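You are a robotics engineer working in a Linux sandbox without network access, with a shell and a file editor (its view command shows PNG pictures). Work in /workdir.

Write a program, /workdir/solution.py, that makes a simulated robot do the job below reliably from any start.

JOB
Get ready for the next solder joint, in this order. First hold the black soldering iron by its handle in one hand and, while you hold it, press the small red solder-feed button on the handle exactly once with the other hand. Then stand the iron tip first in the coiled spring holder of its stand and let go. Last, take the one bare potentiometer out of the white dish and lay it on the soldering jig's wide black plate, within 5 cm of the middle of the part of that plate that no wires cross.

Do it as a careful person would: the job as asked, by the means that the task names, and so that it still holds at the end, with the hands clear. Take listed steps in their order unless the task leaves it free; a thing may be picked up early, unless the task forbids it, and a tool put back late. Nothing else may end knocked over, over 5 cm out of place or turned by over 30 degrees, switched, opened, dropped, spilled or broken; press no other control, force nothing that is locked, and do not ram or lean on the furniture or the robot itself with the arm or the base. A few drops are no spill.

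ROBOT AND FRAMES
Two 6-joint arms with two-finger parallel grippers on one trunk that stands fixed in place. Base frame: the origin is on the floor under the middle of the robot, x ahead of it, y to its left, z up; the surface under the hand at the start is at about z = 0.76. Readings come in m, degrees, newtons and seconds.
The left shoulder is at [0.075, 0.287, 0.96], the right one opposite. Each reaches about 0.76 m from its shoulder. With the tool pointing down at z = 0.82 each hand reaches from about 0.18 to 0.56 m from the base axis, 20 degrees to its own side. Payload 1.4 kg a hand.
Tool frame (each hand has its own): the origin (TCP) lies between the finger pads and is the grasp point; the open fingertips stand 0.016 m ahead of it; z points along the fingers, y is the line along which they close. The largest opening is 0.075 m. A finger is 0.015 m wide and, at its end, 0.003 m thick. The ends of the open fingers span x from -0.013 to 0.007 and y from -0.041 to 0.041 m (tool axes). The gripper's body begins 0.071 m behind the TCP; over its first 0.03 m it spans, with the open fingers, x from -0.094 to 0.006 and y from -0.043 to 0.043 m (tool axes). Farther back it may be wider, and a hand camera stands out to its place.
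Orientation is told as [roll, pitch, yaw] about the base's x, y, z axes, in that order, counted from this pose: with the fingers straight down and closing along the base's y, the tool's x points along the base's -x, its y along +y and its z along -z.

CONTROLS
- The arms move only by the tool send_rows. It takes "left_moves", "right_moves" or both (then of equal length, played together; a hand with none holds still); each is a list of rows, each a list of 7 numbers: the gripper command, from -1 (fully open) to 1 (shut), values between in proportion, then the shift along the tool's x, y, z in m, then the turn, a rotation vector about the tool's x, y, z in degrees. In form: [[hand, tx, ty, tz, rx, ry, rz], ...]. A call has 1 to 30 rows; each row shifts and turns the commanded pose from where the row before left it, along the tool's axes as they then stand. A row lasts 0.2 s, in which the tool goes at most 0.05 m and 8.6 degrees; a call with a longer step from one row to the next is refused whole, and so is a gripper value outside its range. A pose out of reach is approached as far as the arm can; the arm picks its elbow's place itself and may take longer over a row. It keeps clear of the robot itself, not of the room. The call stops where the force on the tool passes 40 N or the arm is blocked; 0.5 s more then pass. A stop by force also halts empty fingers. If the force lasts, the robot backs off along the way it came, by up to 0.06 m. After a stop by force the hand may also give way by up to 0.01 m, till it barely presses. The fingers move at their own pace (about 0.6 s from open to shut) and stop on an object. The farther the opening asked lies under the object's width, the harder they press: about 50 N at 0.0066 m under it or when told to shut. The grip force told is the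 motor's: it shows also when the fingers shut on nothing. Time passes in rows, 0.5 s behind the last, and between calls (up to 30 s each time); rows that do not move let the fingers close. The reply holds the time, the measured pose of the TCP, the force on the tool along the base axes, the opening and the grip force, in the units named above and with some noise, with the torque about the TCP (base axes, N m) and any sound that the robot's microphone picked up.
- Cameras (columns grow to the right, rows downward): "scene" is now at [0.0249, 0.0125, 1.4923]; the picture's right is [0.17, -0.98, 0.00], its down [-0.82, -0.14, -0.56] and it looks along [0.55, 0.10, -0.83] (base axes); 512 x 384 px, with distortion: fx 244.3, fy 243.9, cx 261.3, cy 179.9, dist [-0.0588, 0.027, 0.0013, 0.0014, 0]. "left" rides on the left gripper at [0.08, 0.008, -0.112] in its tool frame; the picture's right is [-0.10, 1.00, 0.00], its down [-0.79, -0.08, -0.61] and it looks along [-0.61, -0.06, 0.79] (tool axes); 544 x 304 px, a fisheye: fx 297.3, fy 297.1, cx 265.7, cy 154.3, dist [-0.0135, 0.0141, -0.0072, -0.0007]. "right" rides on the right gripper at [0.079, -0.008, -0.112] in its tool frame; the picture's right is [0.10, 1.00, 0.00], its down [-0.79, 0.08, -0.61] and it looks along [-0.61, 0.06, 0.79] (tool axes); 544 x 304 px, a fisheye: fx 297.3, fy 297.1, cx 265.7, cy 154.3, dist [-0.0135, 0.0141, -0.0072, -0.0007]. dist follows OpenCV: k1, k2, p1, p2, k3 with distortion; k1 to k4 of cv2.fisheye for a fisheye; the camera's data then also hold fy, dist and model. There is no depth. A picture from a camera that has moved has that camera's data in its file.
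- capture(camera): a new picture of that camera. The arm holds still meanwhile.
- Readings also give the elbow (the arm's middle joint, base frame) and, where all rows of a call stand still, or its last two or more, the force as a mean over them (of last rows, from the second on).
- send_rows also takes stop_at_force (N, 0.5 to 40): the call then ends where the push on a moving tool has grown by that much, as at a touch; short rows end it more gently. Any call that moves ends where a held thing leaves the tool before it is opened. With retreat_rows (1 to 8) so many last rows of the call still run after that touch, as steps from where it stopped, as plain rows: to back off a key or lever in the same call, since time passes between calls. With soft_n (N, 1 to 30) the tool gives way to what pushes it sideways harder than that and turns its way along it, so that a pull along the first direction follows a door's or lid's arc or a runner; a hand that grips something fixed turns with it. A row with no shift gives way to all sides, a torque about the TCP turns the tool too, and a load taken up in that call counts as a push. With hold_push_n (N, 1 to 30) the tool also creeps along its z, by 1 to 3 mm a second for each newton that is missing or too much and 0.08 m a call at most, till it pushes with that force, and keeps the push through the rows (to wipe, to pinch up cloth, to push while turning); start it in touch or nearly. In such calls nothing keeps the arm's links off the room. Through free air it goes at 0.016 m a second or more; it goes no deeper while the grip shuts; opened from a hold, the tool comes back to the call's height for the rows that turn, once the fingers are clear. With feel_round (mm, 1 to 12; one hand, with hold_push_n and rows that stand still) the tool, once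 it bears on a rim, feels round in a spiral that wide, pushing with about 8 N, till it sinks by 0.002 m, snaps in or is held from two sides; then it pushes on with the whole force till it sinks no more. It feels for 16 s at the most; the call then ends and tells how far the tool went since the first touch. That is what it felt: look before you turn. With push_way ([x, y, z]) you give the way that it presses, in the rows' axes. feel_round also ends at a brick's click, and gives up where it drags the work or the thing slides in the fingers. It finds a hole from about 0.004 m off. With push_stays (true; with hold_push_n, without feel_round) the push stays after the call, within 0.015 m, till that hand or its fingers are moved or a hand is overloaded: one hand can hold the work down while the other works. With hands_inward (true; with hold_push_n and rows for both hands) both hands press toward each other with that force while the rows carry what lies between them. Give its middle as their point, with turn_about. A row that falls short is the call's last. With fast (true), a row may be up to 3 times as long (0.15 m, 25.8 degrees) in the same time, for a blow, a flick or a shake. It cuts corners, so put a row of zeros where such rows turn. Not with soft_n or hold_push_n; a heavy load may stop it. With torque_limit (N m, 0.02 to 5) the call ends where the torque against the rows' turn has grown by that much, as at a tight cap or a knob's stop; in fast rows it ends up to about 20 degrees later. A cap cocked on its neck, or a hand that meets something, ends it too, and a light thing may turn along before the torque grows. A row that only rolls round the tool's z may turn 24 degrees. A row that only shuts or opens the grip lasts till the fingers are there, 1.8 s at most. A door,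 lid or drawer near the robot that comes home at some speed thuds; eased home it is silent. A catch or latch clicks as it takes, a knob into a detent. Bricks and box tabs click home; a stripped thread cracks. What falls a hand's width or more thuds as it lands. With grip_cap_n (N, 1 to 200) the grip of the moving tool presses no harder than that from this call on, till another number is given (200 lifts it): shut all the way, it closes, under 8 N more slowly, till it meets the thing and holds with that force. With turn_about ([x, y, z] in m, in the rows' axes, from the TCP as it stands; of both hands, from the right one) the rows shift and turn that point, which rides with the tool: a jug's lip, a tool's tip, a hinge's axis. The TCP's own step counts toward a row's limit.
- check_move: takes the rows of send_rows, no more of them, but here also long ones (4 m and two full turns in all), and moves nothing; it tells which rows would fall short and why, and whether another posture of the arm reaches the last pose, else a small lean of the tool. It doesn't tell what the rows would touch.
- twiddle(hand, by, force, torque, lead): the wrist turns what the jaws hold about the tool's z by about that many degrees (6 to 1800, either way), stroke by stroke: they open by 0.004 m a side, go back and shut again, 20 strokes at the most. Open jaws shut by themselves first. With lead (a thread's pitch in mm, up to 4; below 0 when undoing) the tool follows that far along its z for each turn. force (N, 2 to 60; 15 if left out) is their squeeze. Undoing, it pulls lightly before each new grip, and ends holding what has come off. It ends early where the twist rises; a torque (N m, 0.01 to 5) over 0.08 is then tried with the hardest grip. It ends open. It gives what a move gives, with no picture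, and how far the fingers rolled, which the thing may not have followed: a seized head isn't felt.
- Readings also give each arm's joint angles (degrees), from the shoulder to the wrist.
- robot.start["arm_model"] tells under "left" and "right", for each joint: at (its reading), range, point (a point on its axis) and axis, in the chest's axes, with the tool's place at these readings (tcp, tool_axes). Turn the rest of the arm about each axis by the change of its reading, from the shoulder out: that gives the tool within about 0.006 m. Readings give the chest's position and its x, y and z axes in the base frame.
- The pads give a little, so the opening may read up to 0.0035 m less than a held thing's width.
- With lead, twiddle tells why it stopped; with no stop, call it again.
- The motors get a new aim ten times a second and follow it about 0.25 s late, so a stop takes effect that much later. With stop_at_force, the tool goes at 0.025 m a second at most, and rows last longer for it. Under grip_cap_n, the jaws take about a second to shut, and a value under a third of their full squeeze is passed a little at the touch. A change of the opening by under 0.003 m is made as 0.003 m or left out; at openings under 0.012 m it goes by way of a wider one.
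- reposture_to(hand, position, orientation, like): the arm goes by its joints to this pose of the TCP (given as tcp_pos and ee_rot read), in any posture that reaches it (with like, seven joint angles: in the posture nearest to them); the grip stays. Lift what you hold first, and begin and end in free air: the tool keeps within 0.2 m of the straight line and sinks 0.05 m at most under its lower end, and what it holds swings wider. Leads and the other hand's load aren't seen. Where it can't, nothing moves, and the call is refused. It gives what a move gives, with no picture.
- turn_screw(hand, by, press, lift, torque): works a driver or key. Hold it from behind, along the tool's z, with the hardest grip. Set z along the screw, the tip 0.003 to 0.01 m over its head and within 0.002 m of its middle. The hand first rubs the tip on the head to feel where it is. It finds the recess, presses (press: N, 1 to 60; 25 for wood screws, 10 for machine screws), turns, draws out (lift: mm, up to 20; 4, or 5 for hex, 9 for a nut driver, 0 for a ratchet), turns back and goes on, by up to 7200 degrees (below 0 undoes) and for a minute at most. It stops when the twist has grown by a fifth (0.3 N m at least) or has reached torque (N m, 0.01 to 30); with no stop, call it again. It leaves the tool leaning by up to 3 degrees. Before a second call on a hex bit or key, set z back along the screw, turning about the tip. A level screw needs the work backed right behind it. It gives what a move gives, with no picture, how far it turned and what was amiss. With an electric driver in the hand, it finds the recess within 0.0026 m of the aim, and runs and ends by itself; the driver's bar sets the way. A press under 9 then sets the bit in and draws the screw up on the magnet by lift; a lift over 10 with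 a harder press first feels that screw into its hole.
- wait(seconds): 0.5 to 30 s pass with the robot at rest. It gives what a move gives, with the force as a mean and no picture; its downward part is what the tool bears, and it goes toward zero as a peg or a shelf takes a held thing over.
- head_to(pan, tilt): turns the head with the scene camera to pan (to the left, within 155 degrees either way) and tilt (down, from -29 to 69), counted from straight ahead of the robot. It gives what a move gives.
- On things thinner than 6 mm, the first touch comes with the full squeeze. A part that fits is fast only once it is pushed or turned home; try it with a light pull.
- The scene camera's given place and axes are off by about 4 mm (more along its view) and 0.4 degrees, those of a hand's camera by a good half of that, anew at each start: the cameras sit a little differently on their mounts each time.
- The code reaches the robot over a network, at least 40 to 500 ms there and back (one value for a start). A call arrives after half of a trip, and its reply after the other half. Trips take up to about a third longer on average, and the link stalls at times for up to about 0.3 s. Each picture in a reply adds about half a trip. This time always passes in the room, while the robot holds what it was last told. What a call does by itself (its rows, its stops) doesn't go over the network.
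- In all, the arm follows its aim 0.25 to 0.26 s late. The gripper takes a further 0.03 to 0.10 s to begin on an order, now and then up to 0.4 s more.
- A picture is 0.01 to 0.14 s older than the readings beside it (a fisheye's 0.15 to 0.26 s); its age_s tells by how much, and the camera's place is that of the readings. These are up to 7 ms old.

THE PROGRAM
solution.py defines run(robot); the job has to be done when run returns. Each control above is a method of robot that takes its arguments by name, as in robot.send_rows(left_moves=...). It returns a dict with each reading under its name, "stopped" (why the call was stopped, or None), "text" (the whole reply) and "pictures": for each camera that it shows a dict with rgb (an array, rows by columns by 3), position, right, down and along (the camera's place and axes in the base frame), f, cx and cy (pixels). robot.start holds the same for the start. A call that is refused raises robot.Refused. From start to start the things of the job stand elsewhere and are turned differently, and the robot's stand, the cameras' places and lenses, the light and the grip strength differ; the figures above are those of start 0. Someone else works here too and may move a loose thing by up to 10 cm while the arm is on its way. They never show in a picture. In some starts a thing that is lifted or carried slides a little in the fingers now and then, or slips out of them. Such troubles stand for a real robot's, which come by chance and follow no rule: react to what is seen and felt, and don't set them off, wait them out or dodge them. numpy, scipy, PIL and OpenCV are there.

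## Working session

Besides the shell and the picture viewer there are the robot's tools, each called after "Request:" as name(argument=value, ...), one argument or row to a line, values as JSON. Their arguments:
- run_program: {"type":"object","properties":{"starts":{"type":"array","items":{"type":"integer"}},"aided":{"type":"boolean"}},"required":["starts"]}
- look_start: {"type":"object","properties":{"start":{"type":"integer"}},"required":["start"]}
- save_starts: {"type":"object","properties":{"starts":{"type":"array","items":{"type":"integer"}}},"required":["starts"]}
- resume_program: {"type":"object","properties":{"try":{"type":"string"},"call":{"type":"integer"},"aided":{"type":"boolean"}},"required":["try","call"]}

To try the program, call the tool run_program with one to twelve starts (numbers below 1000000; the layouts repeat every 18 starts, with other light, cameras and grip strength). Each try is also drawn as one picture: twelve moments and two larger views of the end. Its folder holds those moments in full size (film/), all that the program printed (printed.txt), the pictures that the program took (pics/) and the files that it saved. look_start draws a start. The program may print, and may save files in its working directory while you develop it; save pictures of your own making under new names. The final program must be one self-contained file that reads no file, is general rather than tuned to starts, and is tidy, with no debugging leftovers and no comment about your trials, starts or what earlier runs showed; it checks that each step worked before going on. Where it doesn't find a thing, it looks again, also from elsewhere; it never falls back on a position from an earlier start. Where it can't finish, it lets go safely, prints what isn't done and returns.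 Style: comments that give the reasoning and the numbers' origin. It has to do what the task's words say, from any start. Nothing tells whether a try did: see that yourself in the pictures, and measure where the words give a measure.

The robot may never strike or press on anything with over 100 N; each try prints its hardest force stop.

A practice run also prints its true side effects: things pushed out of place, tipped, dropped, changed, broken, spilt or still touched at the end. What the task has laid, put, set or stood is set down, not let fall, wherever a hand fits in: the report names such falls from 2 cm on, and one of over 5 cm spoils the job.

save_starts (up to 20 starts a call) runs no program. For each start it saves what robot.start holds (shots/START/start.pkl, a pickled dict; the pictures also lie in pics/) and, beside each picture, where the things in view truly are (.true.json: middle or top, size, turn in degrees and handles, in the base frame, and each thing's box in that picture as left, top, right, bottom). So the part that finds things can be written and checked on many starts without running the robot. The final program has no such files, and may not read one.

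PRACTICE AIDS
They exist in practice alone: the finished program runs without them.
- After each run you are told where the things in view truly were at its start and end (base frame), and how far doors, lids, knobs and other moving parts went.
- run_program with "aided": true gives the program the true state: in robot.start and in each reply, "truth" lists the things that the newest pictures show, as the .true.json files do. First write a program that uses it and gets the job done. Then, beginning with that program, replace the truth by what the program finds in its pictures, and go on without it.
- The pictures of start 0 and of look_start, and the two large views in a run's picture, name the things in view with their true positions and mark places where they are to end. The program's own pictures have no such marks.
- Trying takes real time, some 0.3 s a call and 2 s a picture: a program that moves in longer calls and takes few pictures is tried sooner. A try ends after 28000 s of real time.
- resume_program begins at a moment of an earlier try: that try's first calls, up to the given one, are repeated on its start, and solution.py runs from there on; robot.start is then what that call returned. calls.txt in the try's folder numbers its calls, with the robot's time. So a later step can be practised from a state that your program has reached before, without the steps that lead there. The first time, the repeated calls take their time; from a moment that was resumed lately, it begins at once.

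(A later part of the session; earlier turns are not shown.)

```bash
cd /workdir; sed 's/stopped in row.*was asked.*got/force stop/' runs/011_*/dev.txt
```

```text
[c3 p0 t4.8] head iron [ 0.3551 -0.2017  0.784 ] 107.6
[c7 p2 t10.7] look iron [ 0.3594 -0.2075  0.784 ] 109.7
[c11 p4 t15.0] hover iron [ 0.3539 -0.2113  0.784 ] 111.5
[c13 p4 t20.6]   * force stop []
[c14 p4 t22.4]   * force stop []
[c14 p4 t22.4] touch [ 0.3667 -0.2435  0.7738]
[c17 p6 t24.3] before grip [np.float64(0.03771637982245739)] -0.001733
[c18 p6 t26.7] gap 0.0251
[c18 p6 t26.7] press at [ 0.3891 -0.2432  0.87  ] 95 0
[c23 p8 t32.0] in hand [0.038  0.0035 0.0096] button [ 0.3903 -0.2044  0.8763]
[c28 p10 t41.7] left sees [ 0.3923 -0.2111  0.8871] [ 0.4661 -0.7127 -0.5243]
[c36 p14 t49.3] hover [ 3.7145 -0.4727 19.4715] share 0
[c44 p18 t56.6] hover [ 0.6156 -1.4609 18.6781] share 0.4375
[c45 p18 t58.2] final [ 0.3929 -0.2121  0.8841] [ 0.3922 -0.2113  0.8957]
[c46 p18 t59.4] down 1 [ 0.3945 -0.2123  0.8944] [ 0.3903 -0.2437  0.8711] 0
[c47 p18 t60.5] down 2 [ 0.3941 -0.2136  0.8895] [ 0.3904 -0.2437  0.8711] 0
[c48 p18 t61.6] down 3 [ 0.3951 -0.2154  0.8881] [ 0.3907 -0.2438  0.8711] 0
[c49 p18 t62.7]   *  ['heard: click']
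[c49 p18 t62.7] down 4 [ 0.3962 -0.2166  0.8872] [ 0.3907 -0.2436  0.8708] 1
[c50 p18 t65.4]   *  ['heard: click']
[c50 p18 t65.4] clicks 2
[c55 p21 t74.0] post [0.4917 0.0057 0.9325] [ 31.3741  39.1393  65.6397  45.7808  74.3684 -25.5287] [ 12.0196  17.9903  96.6681   2.1736  59.9258 -14.2241] [ 12.0184  25.8316 109.8005 -18.7976  59.9264 -14.2246]
[c69 p27 t96.3] measure [-6.4569  8.5403  0.    ] [ 4.8079 -1.8541  0.    ] 0.001339 match [0.8788 0.9704] [-0.0008  0.0255]
[c69 p27 t96.3]    true  [-7.5701  6.2302  0.    ] [ 3.4021 -2.5118  0.    ] 0.0082
[c75 p30 t101.9] measure [-2.4613  4.0224  0.    ] [ 3.8327 -4.9933  0.    ] -0.001618 match [0.7067 0.9476] [0.0011 0.0371]
[c75 p30 t101.9]    true  [-1.4478 -1.111   0.    ] [ 0.4627 -1.2456  0.    ] 0.02414
[c81 p33 t107.5] measure [ 4.8903 -6.5883  0.    ] [-1.5597  0.7095  0.    ] -0.001364 match [0.4159 0.889 ] [0.0018 0.0445]
[c81 p33 t107.5]    true  [  4.1758 -10.3078   0.    ] [-2.6755  2.5641  0.    ] 0.04824
[c86 p36 t112.2] measure [ 3.8667 -3.0708  0.    ] [-2.2215  1.7163  0.    ] 0.01262 match [0.2725 0.8562] [0.0129 0.0482]
[c86 p36 t112.2]    true  [ 3.9936 -6.0915  0.    ] [-2.6103  2.5015  0.    ] 0.07023
[c93 p39 t121.2] measure [-4.7917  8.7264  0.    ] [ 1.0756 -1.4847  0.    ] 0.002895 match [0.55   0.8385] [-0.0017  0.0035]
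[c93 p39 t121.2]    true  [-1.5796  1.3963  0.    ] [-1.8098  1.7106  0.    ] 0.04011
[c95 p39 t128.8] short of the floor by -0.005005
[c99 p42 t130.7] measure [1.3094 4.4198 0.    ] [ 0.8427 -2.095   0.    ] -0.04318 match [0.894  0.7975] [-0.045  -0.0447]
[c99 p42 t130.7]    true  [0.4234 0.2559 0.    ] [-0.6793 -0.1521  0.    ] -0.03588
[c104 p44 t137.3] TROUBLE the coil is no longer where it was
```

```bash
cd /workdir; ls; cat build.sh; wc -l src/*.py; cat src/a_geom.py
```

```text
__pycache__
build.sh
job.py
lib.py
mot.py
pics
runs
shots
solution.py
src
start0
tmp
tools.py
#!/bin/sh
cd /workdir; cat src/[a-z]_*.py > job.py
  142 src/a_geom.py
  301 src/b_vision.py
  243 src/c_motion.py
  362 src/d_job.py
 1048 total
"""Get ready for the next solder joint.

The right hand picks the iron up, the left presses its feed button once, the right stands the
iron in its coil, and the left moves the potentiometer from the dish to the jig's plate.

The head camera is coarse but true, so it says roughly where things are. The hands truly lie
millimetres and degrees from their readings, so each fine step is measured with a hand camera,
between the very two things that have to meet.
"""
import cv2
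import numpy as np
from scipy.spatial.transform import Rotation

UP = np.array([0.0, 0.0, 1.0])

# Sizes and heights of the things (m), measured on the bench, whose top is at 0.76.
BENCH_Z = 0.76
IRON_Z = 0.771           # the lying iron's axis
BUTTON_OVER_AXIS = 0.013
BUTTON_LENGTH = 0.014    # along the iron; it is 0.008 wide
TIP_AHEAD = 0.114        # from the button's middle to the tip
MOUTH_Z = 0.842          # the coil's top turn
MOUTH_RADIUS = 0.013
COIL_DEPTH = 0.069       # from the mouth down to where the tip rests
POT_Z = 0.773            # the middle of the potentiometer's can, which is 0.014 wide
DISH_Z = 0.763           # the dish's floor
PLATE_Z = 0.779

# The robot's hands, in tool axes.
FINGERTIP = np.array([-0.003, 0.0, 0.016])    # the middle of the shut fingers' end
FULL_OPENING = 0.075


class Trouble(Exception):
    """A step didn't work out; the text says what was seen or felt."""


# ---------------------------------------------------------------------------- geometry

def unit(v):
    v = np.asarray(v, float)
    return v / np.linalg.norm(v, axis=-1, keepdims=True)


def flat(v):
    return np.asarray(v, float) * [1, 1, 0]


def level(degrees):
    """The level unit vector with this heading."""
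    return np.array([np.cos(np.radians(degrees)), np.sin(np.radians(degrees)), 0.0])


def heading(v):
    return np.degrees(np.arctan2(v[1], v[0]))


def turned(axis, degrees):
    return cv2.Rodrigues(unit(axis) * np.radians(degrees))[0]


def turn_between(a, b):
    """The rotation vector (degrees, in a's axes) that takes orientation a to b."""
    return Rotation.from_matrix(a.T @ b).as_rotvec(degrees=True)


def tool_axes(ahead, above, angle):
    """Tool axes with the fingers `angle` off `ahead`, away from `above`, the camera ahead."""
    c, s = np.cos(np.radians(angle)), np.sin(np.radians(angle))
    x, z = s * ahead + c * above, c * ahead - s * above
    return np.column_stack([x, np.cross(z, x), z])


class Picture:
    """A picture with its camera's lens and place."""

    def __init__(self, data):
        self.rgb = np.asarray(data["rgb"], np.float32)
        self.place = np.array(data["position"], float)
        self.axes = np.array([data["right"], data["down"], data["along"]], float).T
        self.focal = np.array([data["f"], data["fy"]])
        self.centre = np.array([data["cx"], data["cy"]])
        self.dist = np.array(data["dist"], float)
        self.fisheye = data["model"] == "fisheye"
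        self.free = np.ones(self.rgb.shape[:2], np.float32)

    def hide_hand(self, tcp, axes, gap):
        """Mark the pixels that the camera's own fingers and gripper body fill."""
        for side in (-1, 1):
            # A finger is a wedge, from its end to the gripper's body; 2 mm are added all round.
            corners = [(x, side * (gap / 2 + y), z) for z, xs, ys in (
                (0.019, (-0.012, 0.007), (-0.002, 0.006)),
                (-0.055, (-0.05, 0.007), (-0.002, 0.034))) for x in xs for y in ys]
            outline = self.pixel(tcp + np.array(corners) @ axes.T)
            cv2.fillConvexPoly(self.free, cv2.convexHull(np.int32(outline)), 0)
        self.free[int(self.pixel(tcp + axes @ [0, 0, -0.055])[1]):, 80:-80] = 0

    def _bend(self, ideal):
        """The lens: ideal image coordinates (angles, for a fisheye) to distorted ones."""
        a, b = ideal[..., 0], ideal[..., 1]
        r2 = a * a + b * b
        if self.fisheye:
            return ideal * np.polyval([*self.dist[::-1], 1], r2)[..., None]
        k1, k2, p1, p2, k3 = self.dist
        gain = np.polyval([k3, k2, k1, 1], r2)
        return np.stack([a * gain + 2 * p1 * a * b + p2 * (r2 + 2 * a * a),
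                         b * gain + 2 * p2 * a * b + p1 * (r2 + 2 * b * b)], -1)

    def pixel(self, points):
        seen = (np.asarray(points, float) - self.place) @ self.axes
        across, depth = seen[..., :2], seen[..., 2:]
        if self.fisheye:
            radius = np.linalg.norm(across, axis=-1, keepdims=True) + 1e-12
            ideal = across * np.arctan2(radius, depth) / radius
        else:
            ideal = across / np.maximum(depth, 1e-3)
        return self._bend(ideal) * self.focal + self.centre

    def ray(self, pixels):
        bent = (np.asarray(pixels, float) - self.centre) / self.focal
        ideal = bent.copy()
        for _ in range(8):
            ideal += bent - self._bend(ideal)
        radius = np.linalg.norm(ideal, axis=-1, keepdims=True) + 1e-12
        depth = radius / np.tan(radius) if self.fisheye else np.ones_like(radius)
        return unit(np.concatenate([ideal, depth], -1)) @ self.axes.T

    def at_height(self, pixels, z):
        """Where the pixels' rays meet the level z."""
        ray = self.ray(pixels)
        return self.place + ray * (z - self.place[2]) / ray[..., 2:]

    def anchor(self, seen_at, true_place):
        """Turn the camera's axes so that what it sees at one place comes to lie at the other."""
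        seen, true = unit(seen_at - self.place), unit(true_place - self.place)
        self.axes = cv2.Rodrigues(np.cross(seen, true))[0] @ self.axes

    def sample(self, points):
        """The colours at a grid of points, and how freely each is seen (0 to 1)."""
        at = np.clip(self.pixel(points), -9, 9999).astype(np.float32)
        return [cv2.remap(image, at[..., 0], at[..., 1], cv2.INTER_LINEAR)
                for image in (self.rgb, self.free)]
```

```bash
cd /workdir; cat src/b_vision.py
```

```text
# ------------------------------------------------------------------------------ vision
# Light and exposure vary, so brightness is only compared by ratios (differences of logs).

def shade(rgb):
    """Log brightness. Green parts black things best from the green mat."""
    return np.log(rgb[..., 1] + 6)


def redness(rgb):
    """About 0 for grey, 0.2 for brass or cardboard, 0.4 and more for the button."""
    red, other = rgb[..., 0], np.maximum(rgb[..., 1], rgb[..., 2])
    return np.maximum(red - other, 0) / (red + other + 12)


def greenness(rgb):
    """About 0 for grey, 0.3 and more for the mat."""
    return (rgb[..., 1] - rgb[..., 0]) / (rgb[..., 1] + rgb[..., 0] + 12)


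class TopView:
    """A picture redrawn from above on a level plane, where shapes have their true sizes."""

    def __init__(self, picture, middle, half, z, step):
        self.step = step
        nx, ny = (np.broadcast_to(half, 2) / step).astype(int)
        x, y = np.mgrid[-nx:nx + 1, -ny:ny + 1] * step
        self.points = np.stack([x + middle[0], y + middle[1], np.full(x.shape, z)], -1)
        self.picture = picture
        self.rgb, free = picture.sample(self.points)
        self.seen = (free > 0.99).astype(np.float32)

    def stencil(self, half, degrees=0.0):
        """Coordinates along and across a heading, from which to cut shapes."""
        n = int(half / self.step) + 1
        x, y = np.mgrid[-n:n + 1, -n:n + 1] * self.step
        c, s, _ = level(degrees)
        return c * x + s * y, c * y - s * x

    def mean(self, image, shape):
        """The image's mean over the shape put at each point; NaN if mostly unseen."""
        kernel = shape.astype(np.float32) / shape.sum()
        total, part = (cv2.filter2D(a.astype(np.float32), -1, kernel,
                                    borderType=cv2.BORDER_CONSTANT)
                       for a in (image * self.seen, self.seen))
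        return np.where(part > 0.3, total / np.maximum(part, 0.3), np.nan)

    def ring(self, image, inner, outer, sectors=8):
        """The means over the sectors of a ring round each point."""
        u, v = self.stencil(outer)
        sector = (np.arctan2(v, u) / (2 * np.pi) * sectors + 0.5) % sectors // 1
        band = within(np.hypot(u, v), inner, outer)
        return np.array([self.mean(image, band & (sector == i)) for i in range(sectors)])

    def disc(self, image, radius):
        return self.mean(image, np.hypot(*self.stencil(radius)) <= radius)

    def middle(self, weight):
        return np.average(self.points.reshape(-1, 3), 0, weight.ravel() + 1e-12)

    def peaks(self, score, least, apart=0.03):
        """The indices of the score's local peaks over `least`, best first."""
        score = np.nan_to_num(score, nan=-9.0).astype(np.float32)
        size = 2 * int(apart / self.step) + 1
        top = (score == cv2.dilate(score, np.ones((size, size)))) & (score > least)
        return sorted(map(tuple, np.argwhere(top)), key=lambda index: -score[index])


def within(values, low, high):
    return (values >= low) & (values <= high)


def bench_view(picture, z, step):
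    """All of the bench that an arm can reach."""
    return TopView(picture, (0.47, 0.0), (0.33, 0.56), z, step)


def iron_fit(picture, button, degrees):
    """How well an iron with this button fits each heading; about 1 at best.

    The handle is black from 0.085 behind the button to 0.018 before it and 0.019 wide, and
    the feed hose adds 0.007 on its left. A bright band and a brass nut lie 0.02 to 0.05 ahead.
    """
    ahead = np.array([level(d) for d in degrees])[:, None, None]
    left = np.cross(UP, ahead)

    def strip(along, across, measure=shade):
        points = (button - UP * BUTTON_OVER_AXIS + ahead * np.array(along)[:, None, None]
                  + left * np.array(across)[:, None])
        rgb, free = picture.sample(points.reshape(len(degrees), -1, 3))
        return np.where(free > 0.99, measure(rgb), np.nan).reshape(points.shape[:-1]).mean(-1)

    def vote(step):
        # The mat is 0.5 brighter than the handle; white paper counts no more than that.
        return np.nan_to_num(np.clip(step / 0.5, -1, 1), nan=0.2).mean(-1)

    handle = np.r_[-0.085:-0.012:0.004, 0.012:0.018:0.003]
    black = strip(handle, [-0.0075, -0.005, -0.002, 0.002, 0.005])
    beside_button = np.fmin(black[:, -3], black[:, -1])[:, None]
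    return (-0.5 * vote(np.maximum(strip(handle, [0.0], greenness) - 0.12, 0) * 3)
            + 0.4 * vote(strip(handle, [-0.012, -0.014]) - black)
            + 0.2 * vote(strip(handle, [0.020, 0.023]) - black)
            + 0.3 * vote(0.5 - 1.5 * abs(black - beside_button))
            + 0.2 * vote(strip([0.023, 0.025, 0.040, 0.044, 0.048], [-0.002, 0.002]) - beside_button))


def find_irons(view, degrees=np.arange(0.0, 360.0, 1.5)):
    """Red spots on black handles in a view at the button's height: (place, heading), best first."""
    red = redness(view.rgb)
    spot = view.disc(red, 0.004) - np.sort(np.nan_to_num(view.ring(red, 0.011, 0.016)), 0)[-3]
    found = []
    for i, j in view.peaks(spot, 0.07, apart=0.012)[:60]:
        n = int(0.011 / view.step)
        near = np.s_[max(i - n, 0):i + n + 1, max(j - n, 0):j + n + 1]
        weight = np.clip(red[near] - red[near].max() / 2, 0, 0.08) * view.seen[near] + 1e-9
        place = np.average(view.points[near].reshape(-1, 3), 0, weight.ravel())
        fit = iron_fit(view.picture, place, degrees)
        best = degrees[np.argmax(fit)]
        # The fit's top is a few degrees wide: take its middle.
        off = (degrees - best + 180) % 360 - 180
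        weight = np.clip(fit - fit.max() + 0.06, 0, None) * (abs(off) < 15)
        found.append((fit.max() + min(spot[i, j], 0.3), place, best + np.average(off, 0, weight)))
    return [(place, degrees) for score, place, degrees in sorted(found, key=lambda f: -f[0])
            if score > 0.9]


def find_mouth(view):
    """The coil's mouth in a view at its height: a very black disc with a lighter rim; or None."""
    brightness = shade(view.rgb)
    rim = np.sort(view.ring(brightness, 0.014, 0.020), 0)[:3].mean(0)
    core = view.disc(brightness, 0.009)
    # It lies 1.8 and more under its rim and 2.7 under the paper; a spool's hole under 1.5.
    black = core < np.percentile(brightness[view.seen > 0], 97) - 1.9
    for index in view.peaks(np.where(black, rim - core, np.nan), 1.2)[:1]:
        near = np.linalg.norm(view.points - view.points[index], axis=-1) < 0.016
        weight = np.clip((rim[index] + core[index]) / 2 - brightness, 0, 0.4) * near
        return view.middle(weight)
    return None


def find_dish(view):
    """The weighing dish: a pale, even floor in a rim of 0.148 by 0.105. (middle, heading) or None."""
    brightness = shade(view.rgb)
    slope = [cv2.Sobel(brightness, -1, *order) / 8 for order in ((0, 1), (1, 0))]
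    # White on beige, the rim changes by only 0.04 a step: no edge counts for more.
    rough = np.minimum(np.hypot(*slope) / 0.04, 1)
    pale = brightness - np.percentile(brightness, 95)
    headings, scores = np.arange(0, 180, 7.5), []
    for degrees in headings:
        u, v = view.stencil(0.1, degrees)
        c, s, _ = level(degrees)
        along, across = (np.minimum(abs(a * slope[0] + b * slope[1]) / 0.04, 1)
                         for a, b in ((c, s), (-s, c)))
        sides = [view.mean(along, (abs(u - end) < 0.006) & (abs(v) < 0.04))
                 for end in (-0.071, 0.071)]
        sides += [view.mean(across, (abs(v - end) < 0.006) & (abs(u) < 0.06))
                  for end in (-0.05, 0.05)]
        floor = (abs(u) < 0.056) & (abs(v) < 0.034)
        score = np.min(sides, 0) - view.mean(rough, floor)
        scores.append(np.where(view.mean(pale, floor) > -0.35, score, -1))
    scores = np.nan_to_num(scores, nan=-1)
    # The rim of a real dish scores 0.4 and more.
    for index in view.peaks(scores.max(0), 0.25)[:1]:
        return view.points[index], headings[scores.argmax(0)[index]]
    return None


def find_specks(view):
    """Things of a potentiometer's size on even, pale ground: their middles, best first."""
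    brightness = cv2.GaussianBlur(shade(view.rgb), (0, 0), 0.0008 / view.step)
    slope = np.hypot(*np.gradient(brightness)) / view.step
    edges = np.clip((slope - 15) / 45, 0, 1) * cv2.erode(view.seen, np.ones((5, 5)))
    round_about = np.nan_to_num(view.ring(edges, 0.017, 0.023))
    score = view.disc(edges, 0.011) - np.sort(round_about, 0)[-4:].mean(0)
    found = []
    for index in view.peaks(score, 0.08, 0.015):
        near = np.linalg.norm(view.points - view.points[index], axis=-1) < 0.016
        found.append((view.middle(edges * near), score[index]))
    return found


def find_pot_in_dish(picture, dish):
    """The speck that lies on the dish's floor, or None."""
    middle, degrees = dish
    for place, score in find_specks(TopView(picture, middle, 0.11, POT_Z, 0.001)):
        off = flat(place - middle)
        if abs(off @ level(degrees)) < 0.06 and abs(off @ level(degrees + 90)) < 0.038 and score > 0.2:
            return place
    return None


def find_plate(picture):
    """The middle of the wire-free part of the jig's plate, or None.

    The plate is black, 0.088 by 0.186, with the jig's amber strip beside one long edge.
    """
    view = bench_view(picture, PLATE_Z, 0.004)
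    brightness = shade(view.rgb)
    dark = (brightness < np.percentile(brightness, 95) - 0.55) & (greenness(view.rgb) < 0.15)
    amber = np.clip((view.rgb[..., 0] - view.rgb[..., 2]) / (view.rgb.sum(-1) + 18) / 0.2, 0, 1)
    headings, scores = np.arange(0, 360, 7.5), []
    for degrees in headings:
        u, v = view.stencil(0.15, degrees)
        long, wide = abs(u) < 0.09, abs(v) < 0.044
        scores.append(view.mean(dark, long & wide)
                      - 0.5 * view.mean(dark, long & within(abs(v), 0.048, 0.06))
                      - 0.3 * view.mean(dark, wide & within(abs(u), 0.097, 0.11))
                      + 0.7 * view.mean(amber, long & within(v, 0.072, 0.105)))
    scores = np.nan_to_num(scores, nan=-1)
    # The jig scores about 1.4, other black things without a red or amber neighbour under 1.
    for index in view.peaks(scores.max(0), 1.1):
        middle, ahead = view.points[index], level(headings[scores.argmax(0)[index]])
        along, across = np.arange(-0.093, 0.094, 0.002), np.arange(-0.036, 0.037, 0.003)
        face = middle + along[:, None, None] * ahead + across[:, None] * np.cross(UP, ahead)
        red = redness(picture.sample(face)[0]).mean(1)
        ends = np.r_[along[0], along[red > np.percentile(red, 30) + 0.04], along[-1]]
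        longest = np.argmax(np.diff(ends))
        if np.diff(ends)[longest] > 0.085:
            return middle + ahead * ends[longest:longest + 2].mean()
    return None


def drift(before, after):
    """How many pixels the room has shifted between two pictures of a hand's camera."""
    # The top rows show the room alone, without the fingers.
    a, b = (shade(p.rgb[:100]) for p in (before, after))
    shift, peak = cv2.phaseCorrelate(*(cv2.GaussianBlur(x, (0, 0), 1.0) for x in (a, b)),
                                     cv2.createHanningWindow(a.shape[::-1], cv2.CV_32F))
    return np.hypot(*shift) if peak > 0.05 else np.inf


def red_spot(picture, expected, slack):
    """The red blob on a black handle nearest to where the button is expected, as a mask; or None."""
    rgb = cv2.GaussianBlur(picture.rgb, (0, 0), 0.8)
    # The wires are red too, but thin: the opening takes them out.
    red = ((redness(rgb) > 0.24) & (rgb[..., 1] < 1.35 * rgb[..., 2] + 6)).astype(np.uint8)
    red = cv2.morphologyEx(red, cv2.MORPH_OPEN, np.ones((3, 3)))
    count, labels, stats, middles = cv2.connectedComponentsWithStats(red)
    off = np.linalg.norm(middles - picture.pixel(expected), axis=1)
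    blobs = [k for k in range(1, count) if stats[k, cv2.CC_STAT_AREA] >= 25 and off[k] < slack]
    return labels == min(blobs, key=lambda k: off[k]) if blobs else None


def pixels_of(mask):
    return np.argwhere(mask)[:, ::-1].astype(float)


# The iron's front, as rods: from and to (m ahead of the button), radius, and how far each
# end lies to the left. They are the handle, nut, barrel, fittings and the solder's feed tube.
IRON_RODS = [(0.0, 0.034, 0.0095, 0, 0), (0.036, 0.050, 0.006, 0, 0),
             (0.050, 0.108, 0.0025, 0, 0), (0.0, 0.052, 0.003, 0.013, 0.013),
             (0.052, 0.104, 0.0015, 0.013, 0.003)]


def sight_iron(empty, picture, mouth, tip_height, left):
    """The upright iron as one camera sees it over the coil.

    The iron is what has changed since the picture `empty`. Both are redrawn on the upright
    plane through the mouth that faces the camera, and the iron's outline is laid on the change.
    Returns the plane's level axis, the iron's offset along it at the mouth's height, its lean
    (m for each m of height), the tip's height over the mouth, and the share that was matched.
    """
    step, leans = 0.001, np.arange(-0.27, 0.271, 0.015)
    sight = mouth - picture.place
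    across, away = unit(np.cross(sight, UP)), unit(flat(sight))
    steep = -sight[2] / np.linalg.norm(flat(sight))
    height, side = np.mgrid[-0.03:0.20:step, -0.07:0.0701:step]
    plane = mouth + height[..., None] * UP + side[..., None] * across
    (then, free_then), (now, free_now) = empty.sample(plane), picture.sample(plane)
    then, now = (cv2.GaussianBlur(np.log(rgb + 15), (0, 0), 0.8) for rgb in (then, now))
    # Exposure and the hand's soft shadow change whole rows alike.
    gain = np.median(now - then, axis=1, keepdims=True).astype(np.float32)
    then += cv2.blur(gain, (1, 31)).reshape(-1, 1, 3)
    # A hand's camera may have crept by a pixel, the head's has not.
    slack = np.ones((3, 3) if picture.fisheye else (1, 1))
    change = np.maximum(now - cv2.dilate(then, slack), cv2.erode(then, slack) - now).max(-1)
    change = np.clip((change - 0.05) / 0.15, 0, 1) * (np.minimum(free_then, free_now) > 0.99)
    change *= height > (MOUTH_RADIUS + 0.003) * steep    # not the coil itself

    outline = np.zeros(change.shape, np.float32)
    for start, end, radius, left_start, left_end in IRON_RODS:
        for s in np.linspace(0, 1, 60):
            off = left * (left_start + s * (left_end - left_start))
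            up = tip_height + TIP_AHEAD - (start + s * (end - start)) + off @ away * steep
            # Thin rods count more for each pixel: they say where the tip is.
            inside = np.hypot(side - off @ across, (height - up) / max(steep, 0.5)) < radius + 0.0005
            outline = np.maximum(outline, inside * np.float32(min(1.0, 0.005 / radius)))
    outline = cv2.GaussianBlur(outline, (0, 0), 1.0)
    reach, scores = 30, []
    padded = cv2.copyMakeBorder(change.astype(np.float32), *[reach] * 4, cv2.BORDER_CONSTANT)
    for lean in leans:
        shear = np.float32([[1, lean, lean * height[0, 0] / step], [0, 1, 0]])
        leaning = cv2.warpAffine(outline, shear, outline.shape[::-1])
        scores.append(cv2.matchTemplate(padded, leaning, cv2.TM_CCORR) / outline.sum())
    scores = np.array(scores)
    top = np.clip(scores - 0.93 * scores.max(), 0, None) + 1e-12
    lean, rise, offset = (np.average(grid, weights=top) for grid in np.meshgrid(
        leans, *[np.arange(-reach, reach + 1) * step] * 2, indexing="ij"))
    sight_iron.debug = (then, now, change, outline)
    return across, offset - lean * rise, lean, tip_height + rise, scores.max()
```

```bash
cd /workdir; cat src/c_motion.py
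```

```text
# ------------------------------------------------------------------------------ motion

class Arm:
    """One arm: its latest readings and its kinematics. A pose is (TCP, tool axes)."""

    JOINTS = [0, 1, 3, 4, 5, 6]    # the third of the seven readings is a dummy

    def __init__(self, rig, side):
        self.rig, self.side = rig, side
        self.grip = -1.0
        model = rig.reading["arm_model"][side]
        chest = np.array(rig.reading["chest position"])
        self.zero, self.limits, points, directions = (
            np.array(model[key], float)[self.JOINTS] for key in ("at", "range", "point", "axis"))
        self.points, self.directions = points + chest, unit(directions)
        self.rest = (np.array(model["tcp"]) + chest,
                     Rotation.from_matrix(np.array(model["tool_axes"]).T).as_matrix())

    def _read(self, name):
        return np.array(self.rig.reading[f"{self.side}_{name}"], float)

    @property
    def tcp(self):
        return self._read("tcp_pos")

    @property
    def axes(self):
        turn = Rotation.from_euler("xyz", self._read("ee_rot"), degrees=True)
        return turn.as_matrix() @ np.diag([-1.0, 1.0, -1.0])

    @property
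    def gap(self):
        return float(self._read("finger_gap"))

    @property
    def joints(self):
        return self._read("joint angles")[self.JOINTS]

    def set_opening(self, gap):
        """The opening that the following rows ask for; 0 shuts the fingers."""
        self.grip = 1 - 2 * gap / FULL_OPENING

    def _chain(self, joints):
        turn, shift, points, directions = np.eye(3), np.zeros(3), [], []
        for point, direction, angle in zip(self.points, self.directions, joints - self.zero):
            points.append(turn @ point + shift)
            directions.append(turn @ direction)
            own = turned(direction, angle)
            turn, shift = turn @ own, shift + turn @ (point - own @ point)
        return turn @ self.rest[0] + shift, turn @ self.rest[1], np.array(points), np.array(directions)

    def pose_at(self, joints):
        return self._chain(joints)[:2]

    def solve(self, pose):
        """Elbow-up joint angles for a pose (damped least squares), or None."""
        joints = np.array([10.0, 30.0, 90.0, 30.0, 90.0, 0.0])
        for _ in range(40):
            tcp, axes, points, directions = self._chain(joints)
            # A radian of turn weighs as 0.2 m, the hand's length.
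            error = np.r_[pose[0] - tcp, 0.2 * cv2.Rodrigues(pose[1] @ axes.T)[0].ravel()]
            if np.linalg.norm(error) < 3e-4:
                return joints
            slope = np.r_[np.cross(directions, tcp - points).T, 0.2 * directions.T]
            step = np.linalg.solve(slope.T @ slope + 1e-4 * np.eye(6), slope.T @ error)
            step *= min(1.0, 0.4 / abs(step).max())
            joints = np.clip(joints + np.degrees(step), *(self.limits + [2, -2]).T)
        return None

    def strain(self, *poses):
        """0 for poses that are held at ease, more near a joint's end, infinite out of reach.

        With the elbow bent by under 60 degrees the arm hunts about its aim by up to 0.01 m.
        """
        worst = 0.0
        for pose in poses:
            joints = self.solve(pose)
            if joints is None:
                return np.inf
            spare = abs(joints[:, None] - self.limits).min()
            worst = max(worst, max(65 - joints[2], 0) / 10 + max(12 - spare, 0) / 5)
        return worst


def easiest(options, strain):
    """The option with the least sum of its own cost and its strain; options are (cost, option)."""
    best, least = None, np.inf
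    for cost, option in sorted(options, key=lambda pair: pair[0]):
        if cost >= least:
            break
        total = cost + strain(option)
        if total < least:
            best, least = option, total
    if best is None:
        raise Trouble("that place is out of reach")
    return best


class Rig:
    """The robot: moves, pictures and what it hears."""

    # Swung out to the sides and high, the arms leave the head a free view of the bench.
    PARKED = np.array([-45.0, 0.0, 100.0, 75.0, 90.0, 0.0])

    def __init__(self, robot):
        self.robot, self.reading = robot, robot.start
        self.left, self.right = Arm(self, "left"), Arm(self, "right")
        self.clicks = 0

    def _note(self, reply):
        self.reading = reply
        self.clicks += sum(line.count("click") for line in reply["text"].splitlines()
                           if "heard" in line)
        return reply["stopped"]

    def wait(self, seconds=0.5):
        self._note(self.robot.wait(seconds=seconds))

    def head_to(self, pan, tilt):
        if abs(np.array(self.reading["head pan, tilt"]) - [pan, tilt]).max() > 1:
            self._note(self.robot.head_to(pan=pan, tilt=tilt))

    def follow(self, paths, **options):
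        """Play a list of poses for each arm, a row a pose. Returns why it stopped, or None.

        Rows are steps from the commanded pose. Counting them from the measured pose makes up
        for the arm's standing off its command.
        """
        moves = {}
        for arm, path in paths.items():
            path = [(arm.tcp, arm.axes), *path]
            moves[f"{arm.side}_moves"] = [
                [float(v) for v in (arm.grip, *a[1].T @ (b[0] - a[0]), *turn_between(a[1], b[1]))]
                for a, b in zip(path, path[1:])]
        for first in range(0, len(path) - 1, 30):
            part = {name: rows[first:first + 30] for name, rows in moves.items()}
            stopped = self._note(self.robot.send_rows(**part, **options))
            if stopped:
                return stopped
        return None

    def nudge(self, arm, axes, shifts):
        """Shift the command itself, a row a shift, while a load bends the hand off these axes."""
        rows = [[arm.grip, *map(float, shift @ axes), 0, 0, 0] for shift in shifts]
        return self._note(self.robot.send_rows(**{f"{arm.side}_moves": rows}))

    def _travel(self, ways, step, **options):
        """Follow each arm's way, a function from 0..1 to poses, in rows of at most `step`."""
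        rows = 1
        for way in ways.values():
            marks = [way(s) for s in np.linspace(0, 1, 21)]
            for a, b in zip(marks, marks[1:]):
                # 7 degrees a row stay under the limit of 8.6.
                need = max(np.linalg.norm(b[0] - a[0]) / step,
                           np.linalg.norm(turn_between(a[1], b[1])) / 7)
                rows = max(rows, int(np.ceil(20 * need)))
        return self.follow({arm: [way((k + 1) / rows) for k in range(rows)]
                            for arm, way in ways.items()}, **options)

    def glide(self, arm, tcp, axes=None, step=0.025, **options):
        """Go straight to a pose. Returns why it stopped, or None."""
        here, now = arm.tcp, arm.axes
        turn = turn_between(now, now if axes is None else axes)
        return self._travel({arm: lambda s: (
            here + s * (tcp - here), now @ Rotation.from_rotvec(s * turn, degrees=True).as_matrix())},
            step, **options)

    def move(self, arm, tcp, axes=None, step=0.025):
        """Glide through what should be free air."""
        stopped = self.glide(arm, tcp, axes, step)
        if stopped:
            raise Trouble(f"the {arm.side} hand was stopped: {stopped}")

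    def place(self, arm, tcp, axes=None):
        """Move, and once more if friction has left the hand over 2 mm off."""
        axes = arm.axes if axes is None else axes
        self.move(arm, tcp, axes)
        if np.linalg.norm(arm.tcp - tcp) > 0.002:
            self.move(arm, tcp, axes)

    def swing(self, goals):
        """Take arms far, joint by joint, never dipping below the lower end of the way."""
        def way_of(arm, goal):
            start, end = arm.joints, goal if isinstance(goal, np.ndarray) else arm.solve(goal)
            if end is None:
                raise Trouble(f"the {arm.side} hand can't reach that place")
            lowest = min(arm.tcp[2], arm.pose_at(end)[0][2])

            def way(s):
                tcp, axes = arm.pose_at(start + s * (end - start))
                return np.maximum(tcp, [-9, -9, lowest]), axes
            return way
        stopped = self._travel({arm: way_of(arm, goal) for arm, goal in goals.items()}, 0.035)
        if stopped:
            raise Trouble(f"the arms were stopped: {stopped}")

    def rise(self, arm, z):
        """Straight up to at least this height, as far as the arm reaches."""
        if arm.tcp[2] < z:
            self.move(arm, flat(arm.tcp) + UP * z)

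    def park(self, *arms):
        away = [arm for arm in arms if abs(arm.joints - self.PARKED).max() > 10]
        for arm in away:
            self.rise(arm, 0.89)    # the fingertips then clear the coil and the tape roll
        if away:
            self.swing({arm: self.PARKED for arm in away})

    def touch_down(self, arm, lowest, force=8):
        """Lower the hand till it bears on something or is at `lowest`; whether it bears.

        Joint friction can feign a touch, so only a second stop at the same height counts.
        """
        over, axes, before = flat(arm.tcp), arm.axes, np.inf
        for _ in range(6):
            stopped = self.glide(arm, over + UP * lowest, axes, 0.004, stop_at_force=force)
            if not stopped or before - arm.tcp[2] < 0.002:
                break
            before = arm.tcp[2]
        return bool(stopped)

    def fingers(self, arm, gap):
        """Open or shut on the spot; a single still row lasts till the fingers are there."""
        arm.set_opening(gap)
        self.follow({arm: [(arm.tcp, arm.axes)]})

    def look(self, arm=None):
        """A picture of the head or of a hand."""
        if arm is None:
            return Picture(self.robot.capture(camera="scene")["pictures"]["scene"])
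        # A hand's picture is older than its pose and is far off it while the arm still creeps.
        # So it is only trusted when the one before shows the same.
        before = None
        for _ in range(8):
            picture = Picture(self.robot.capture(camera=arm.side)["pictures"][arm.side])
            if before is not None and drift(before, picture) < 2.0:
                break
            before = picture
            self.wait()
        picture.hide_hand(arm.tcp, arm.axes, arm.gap)
        return picture
```

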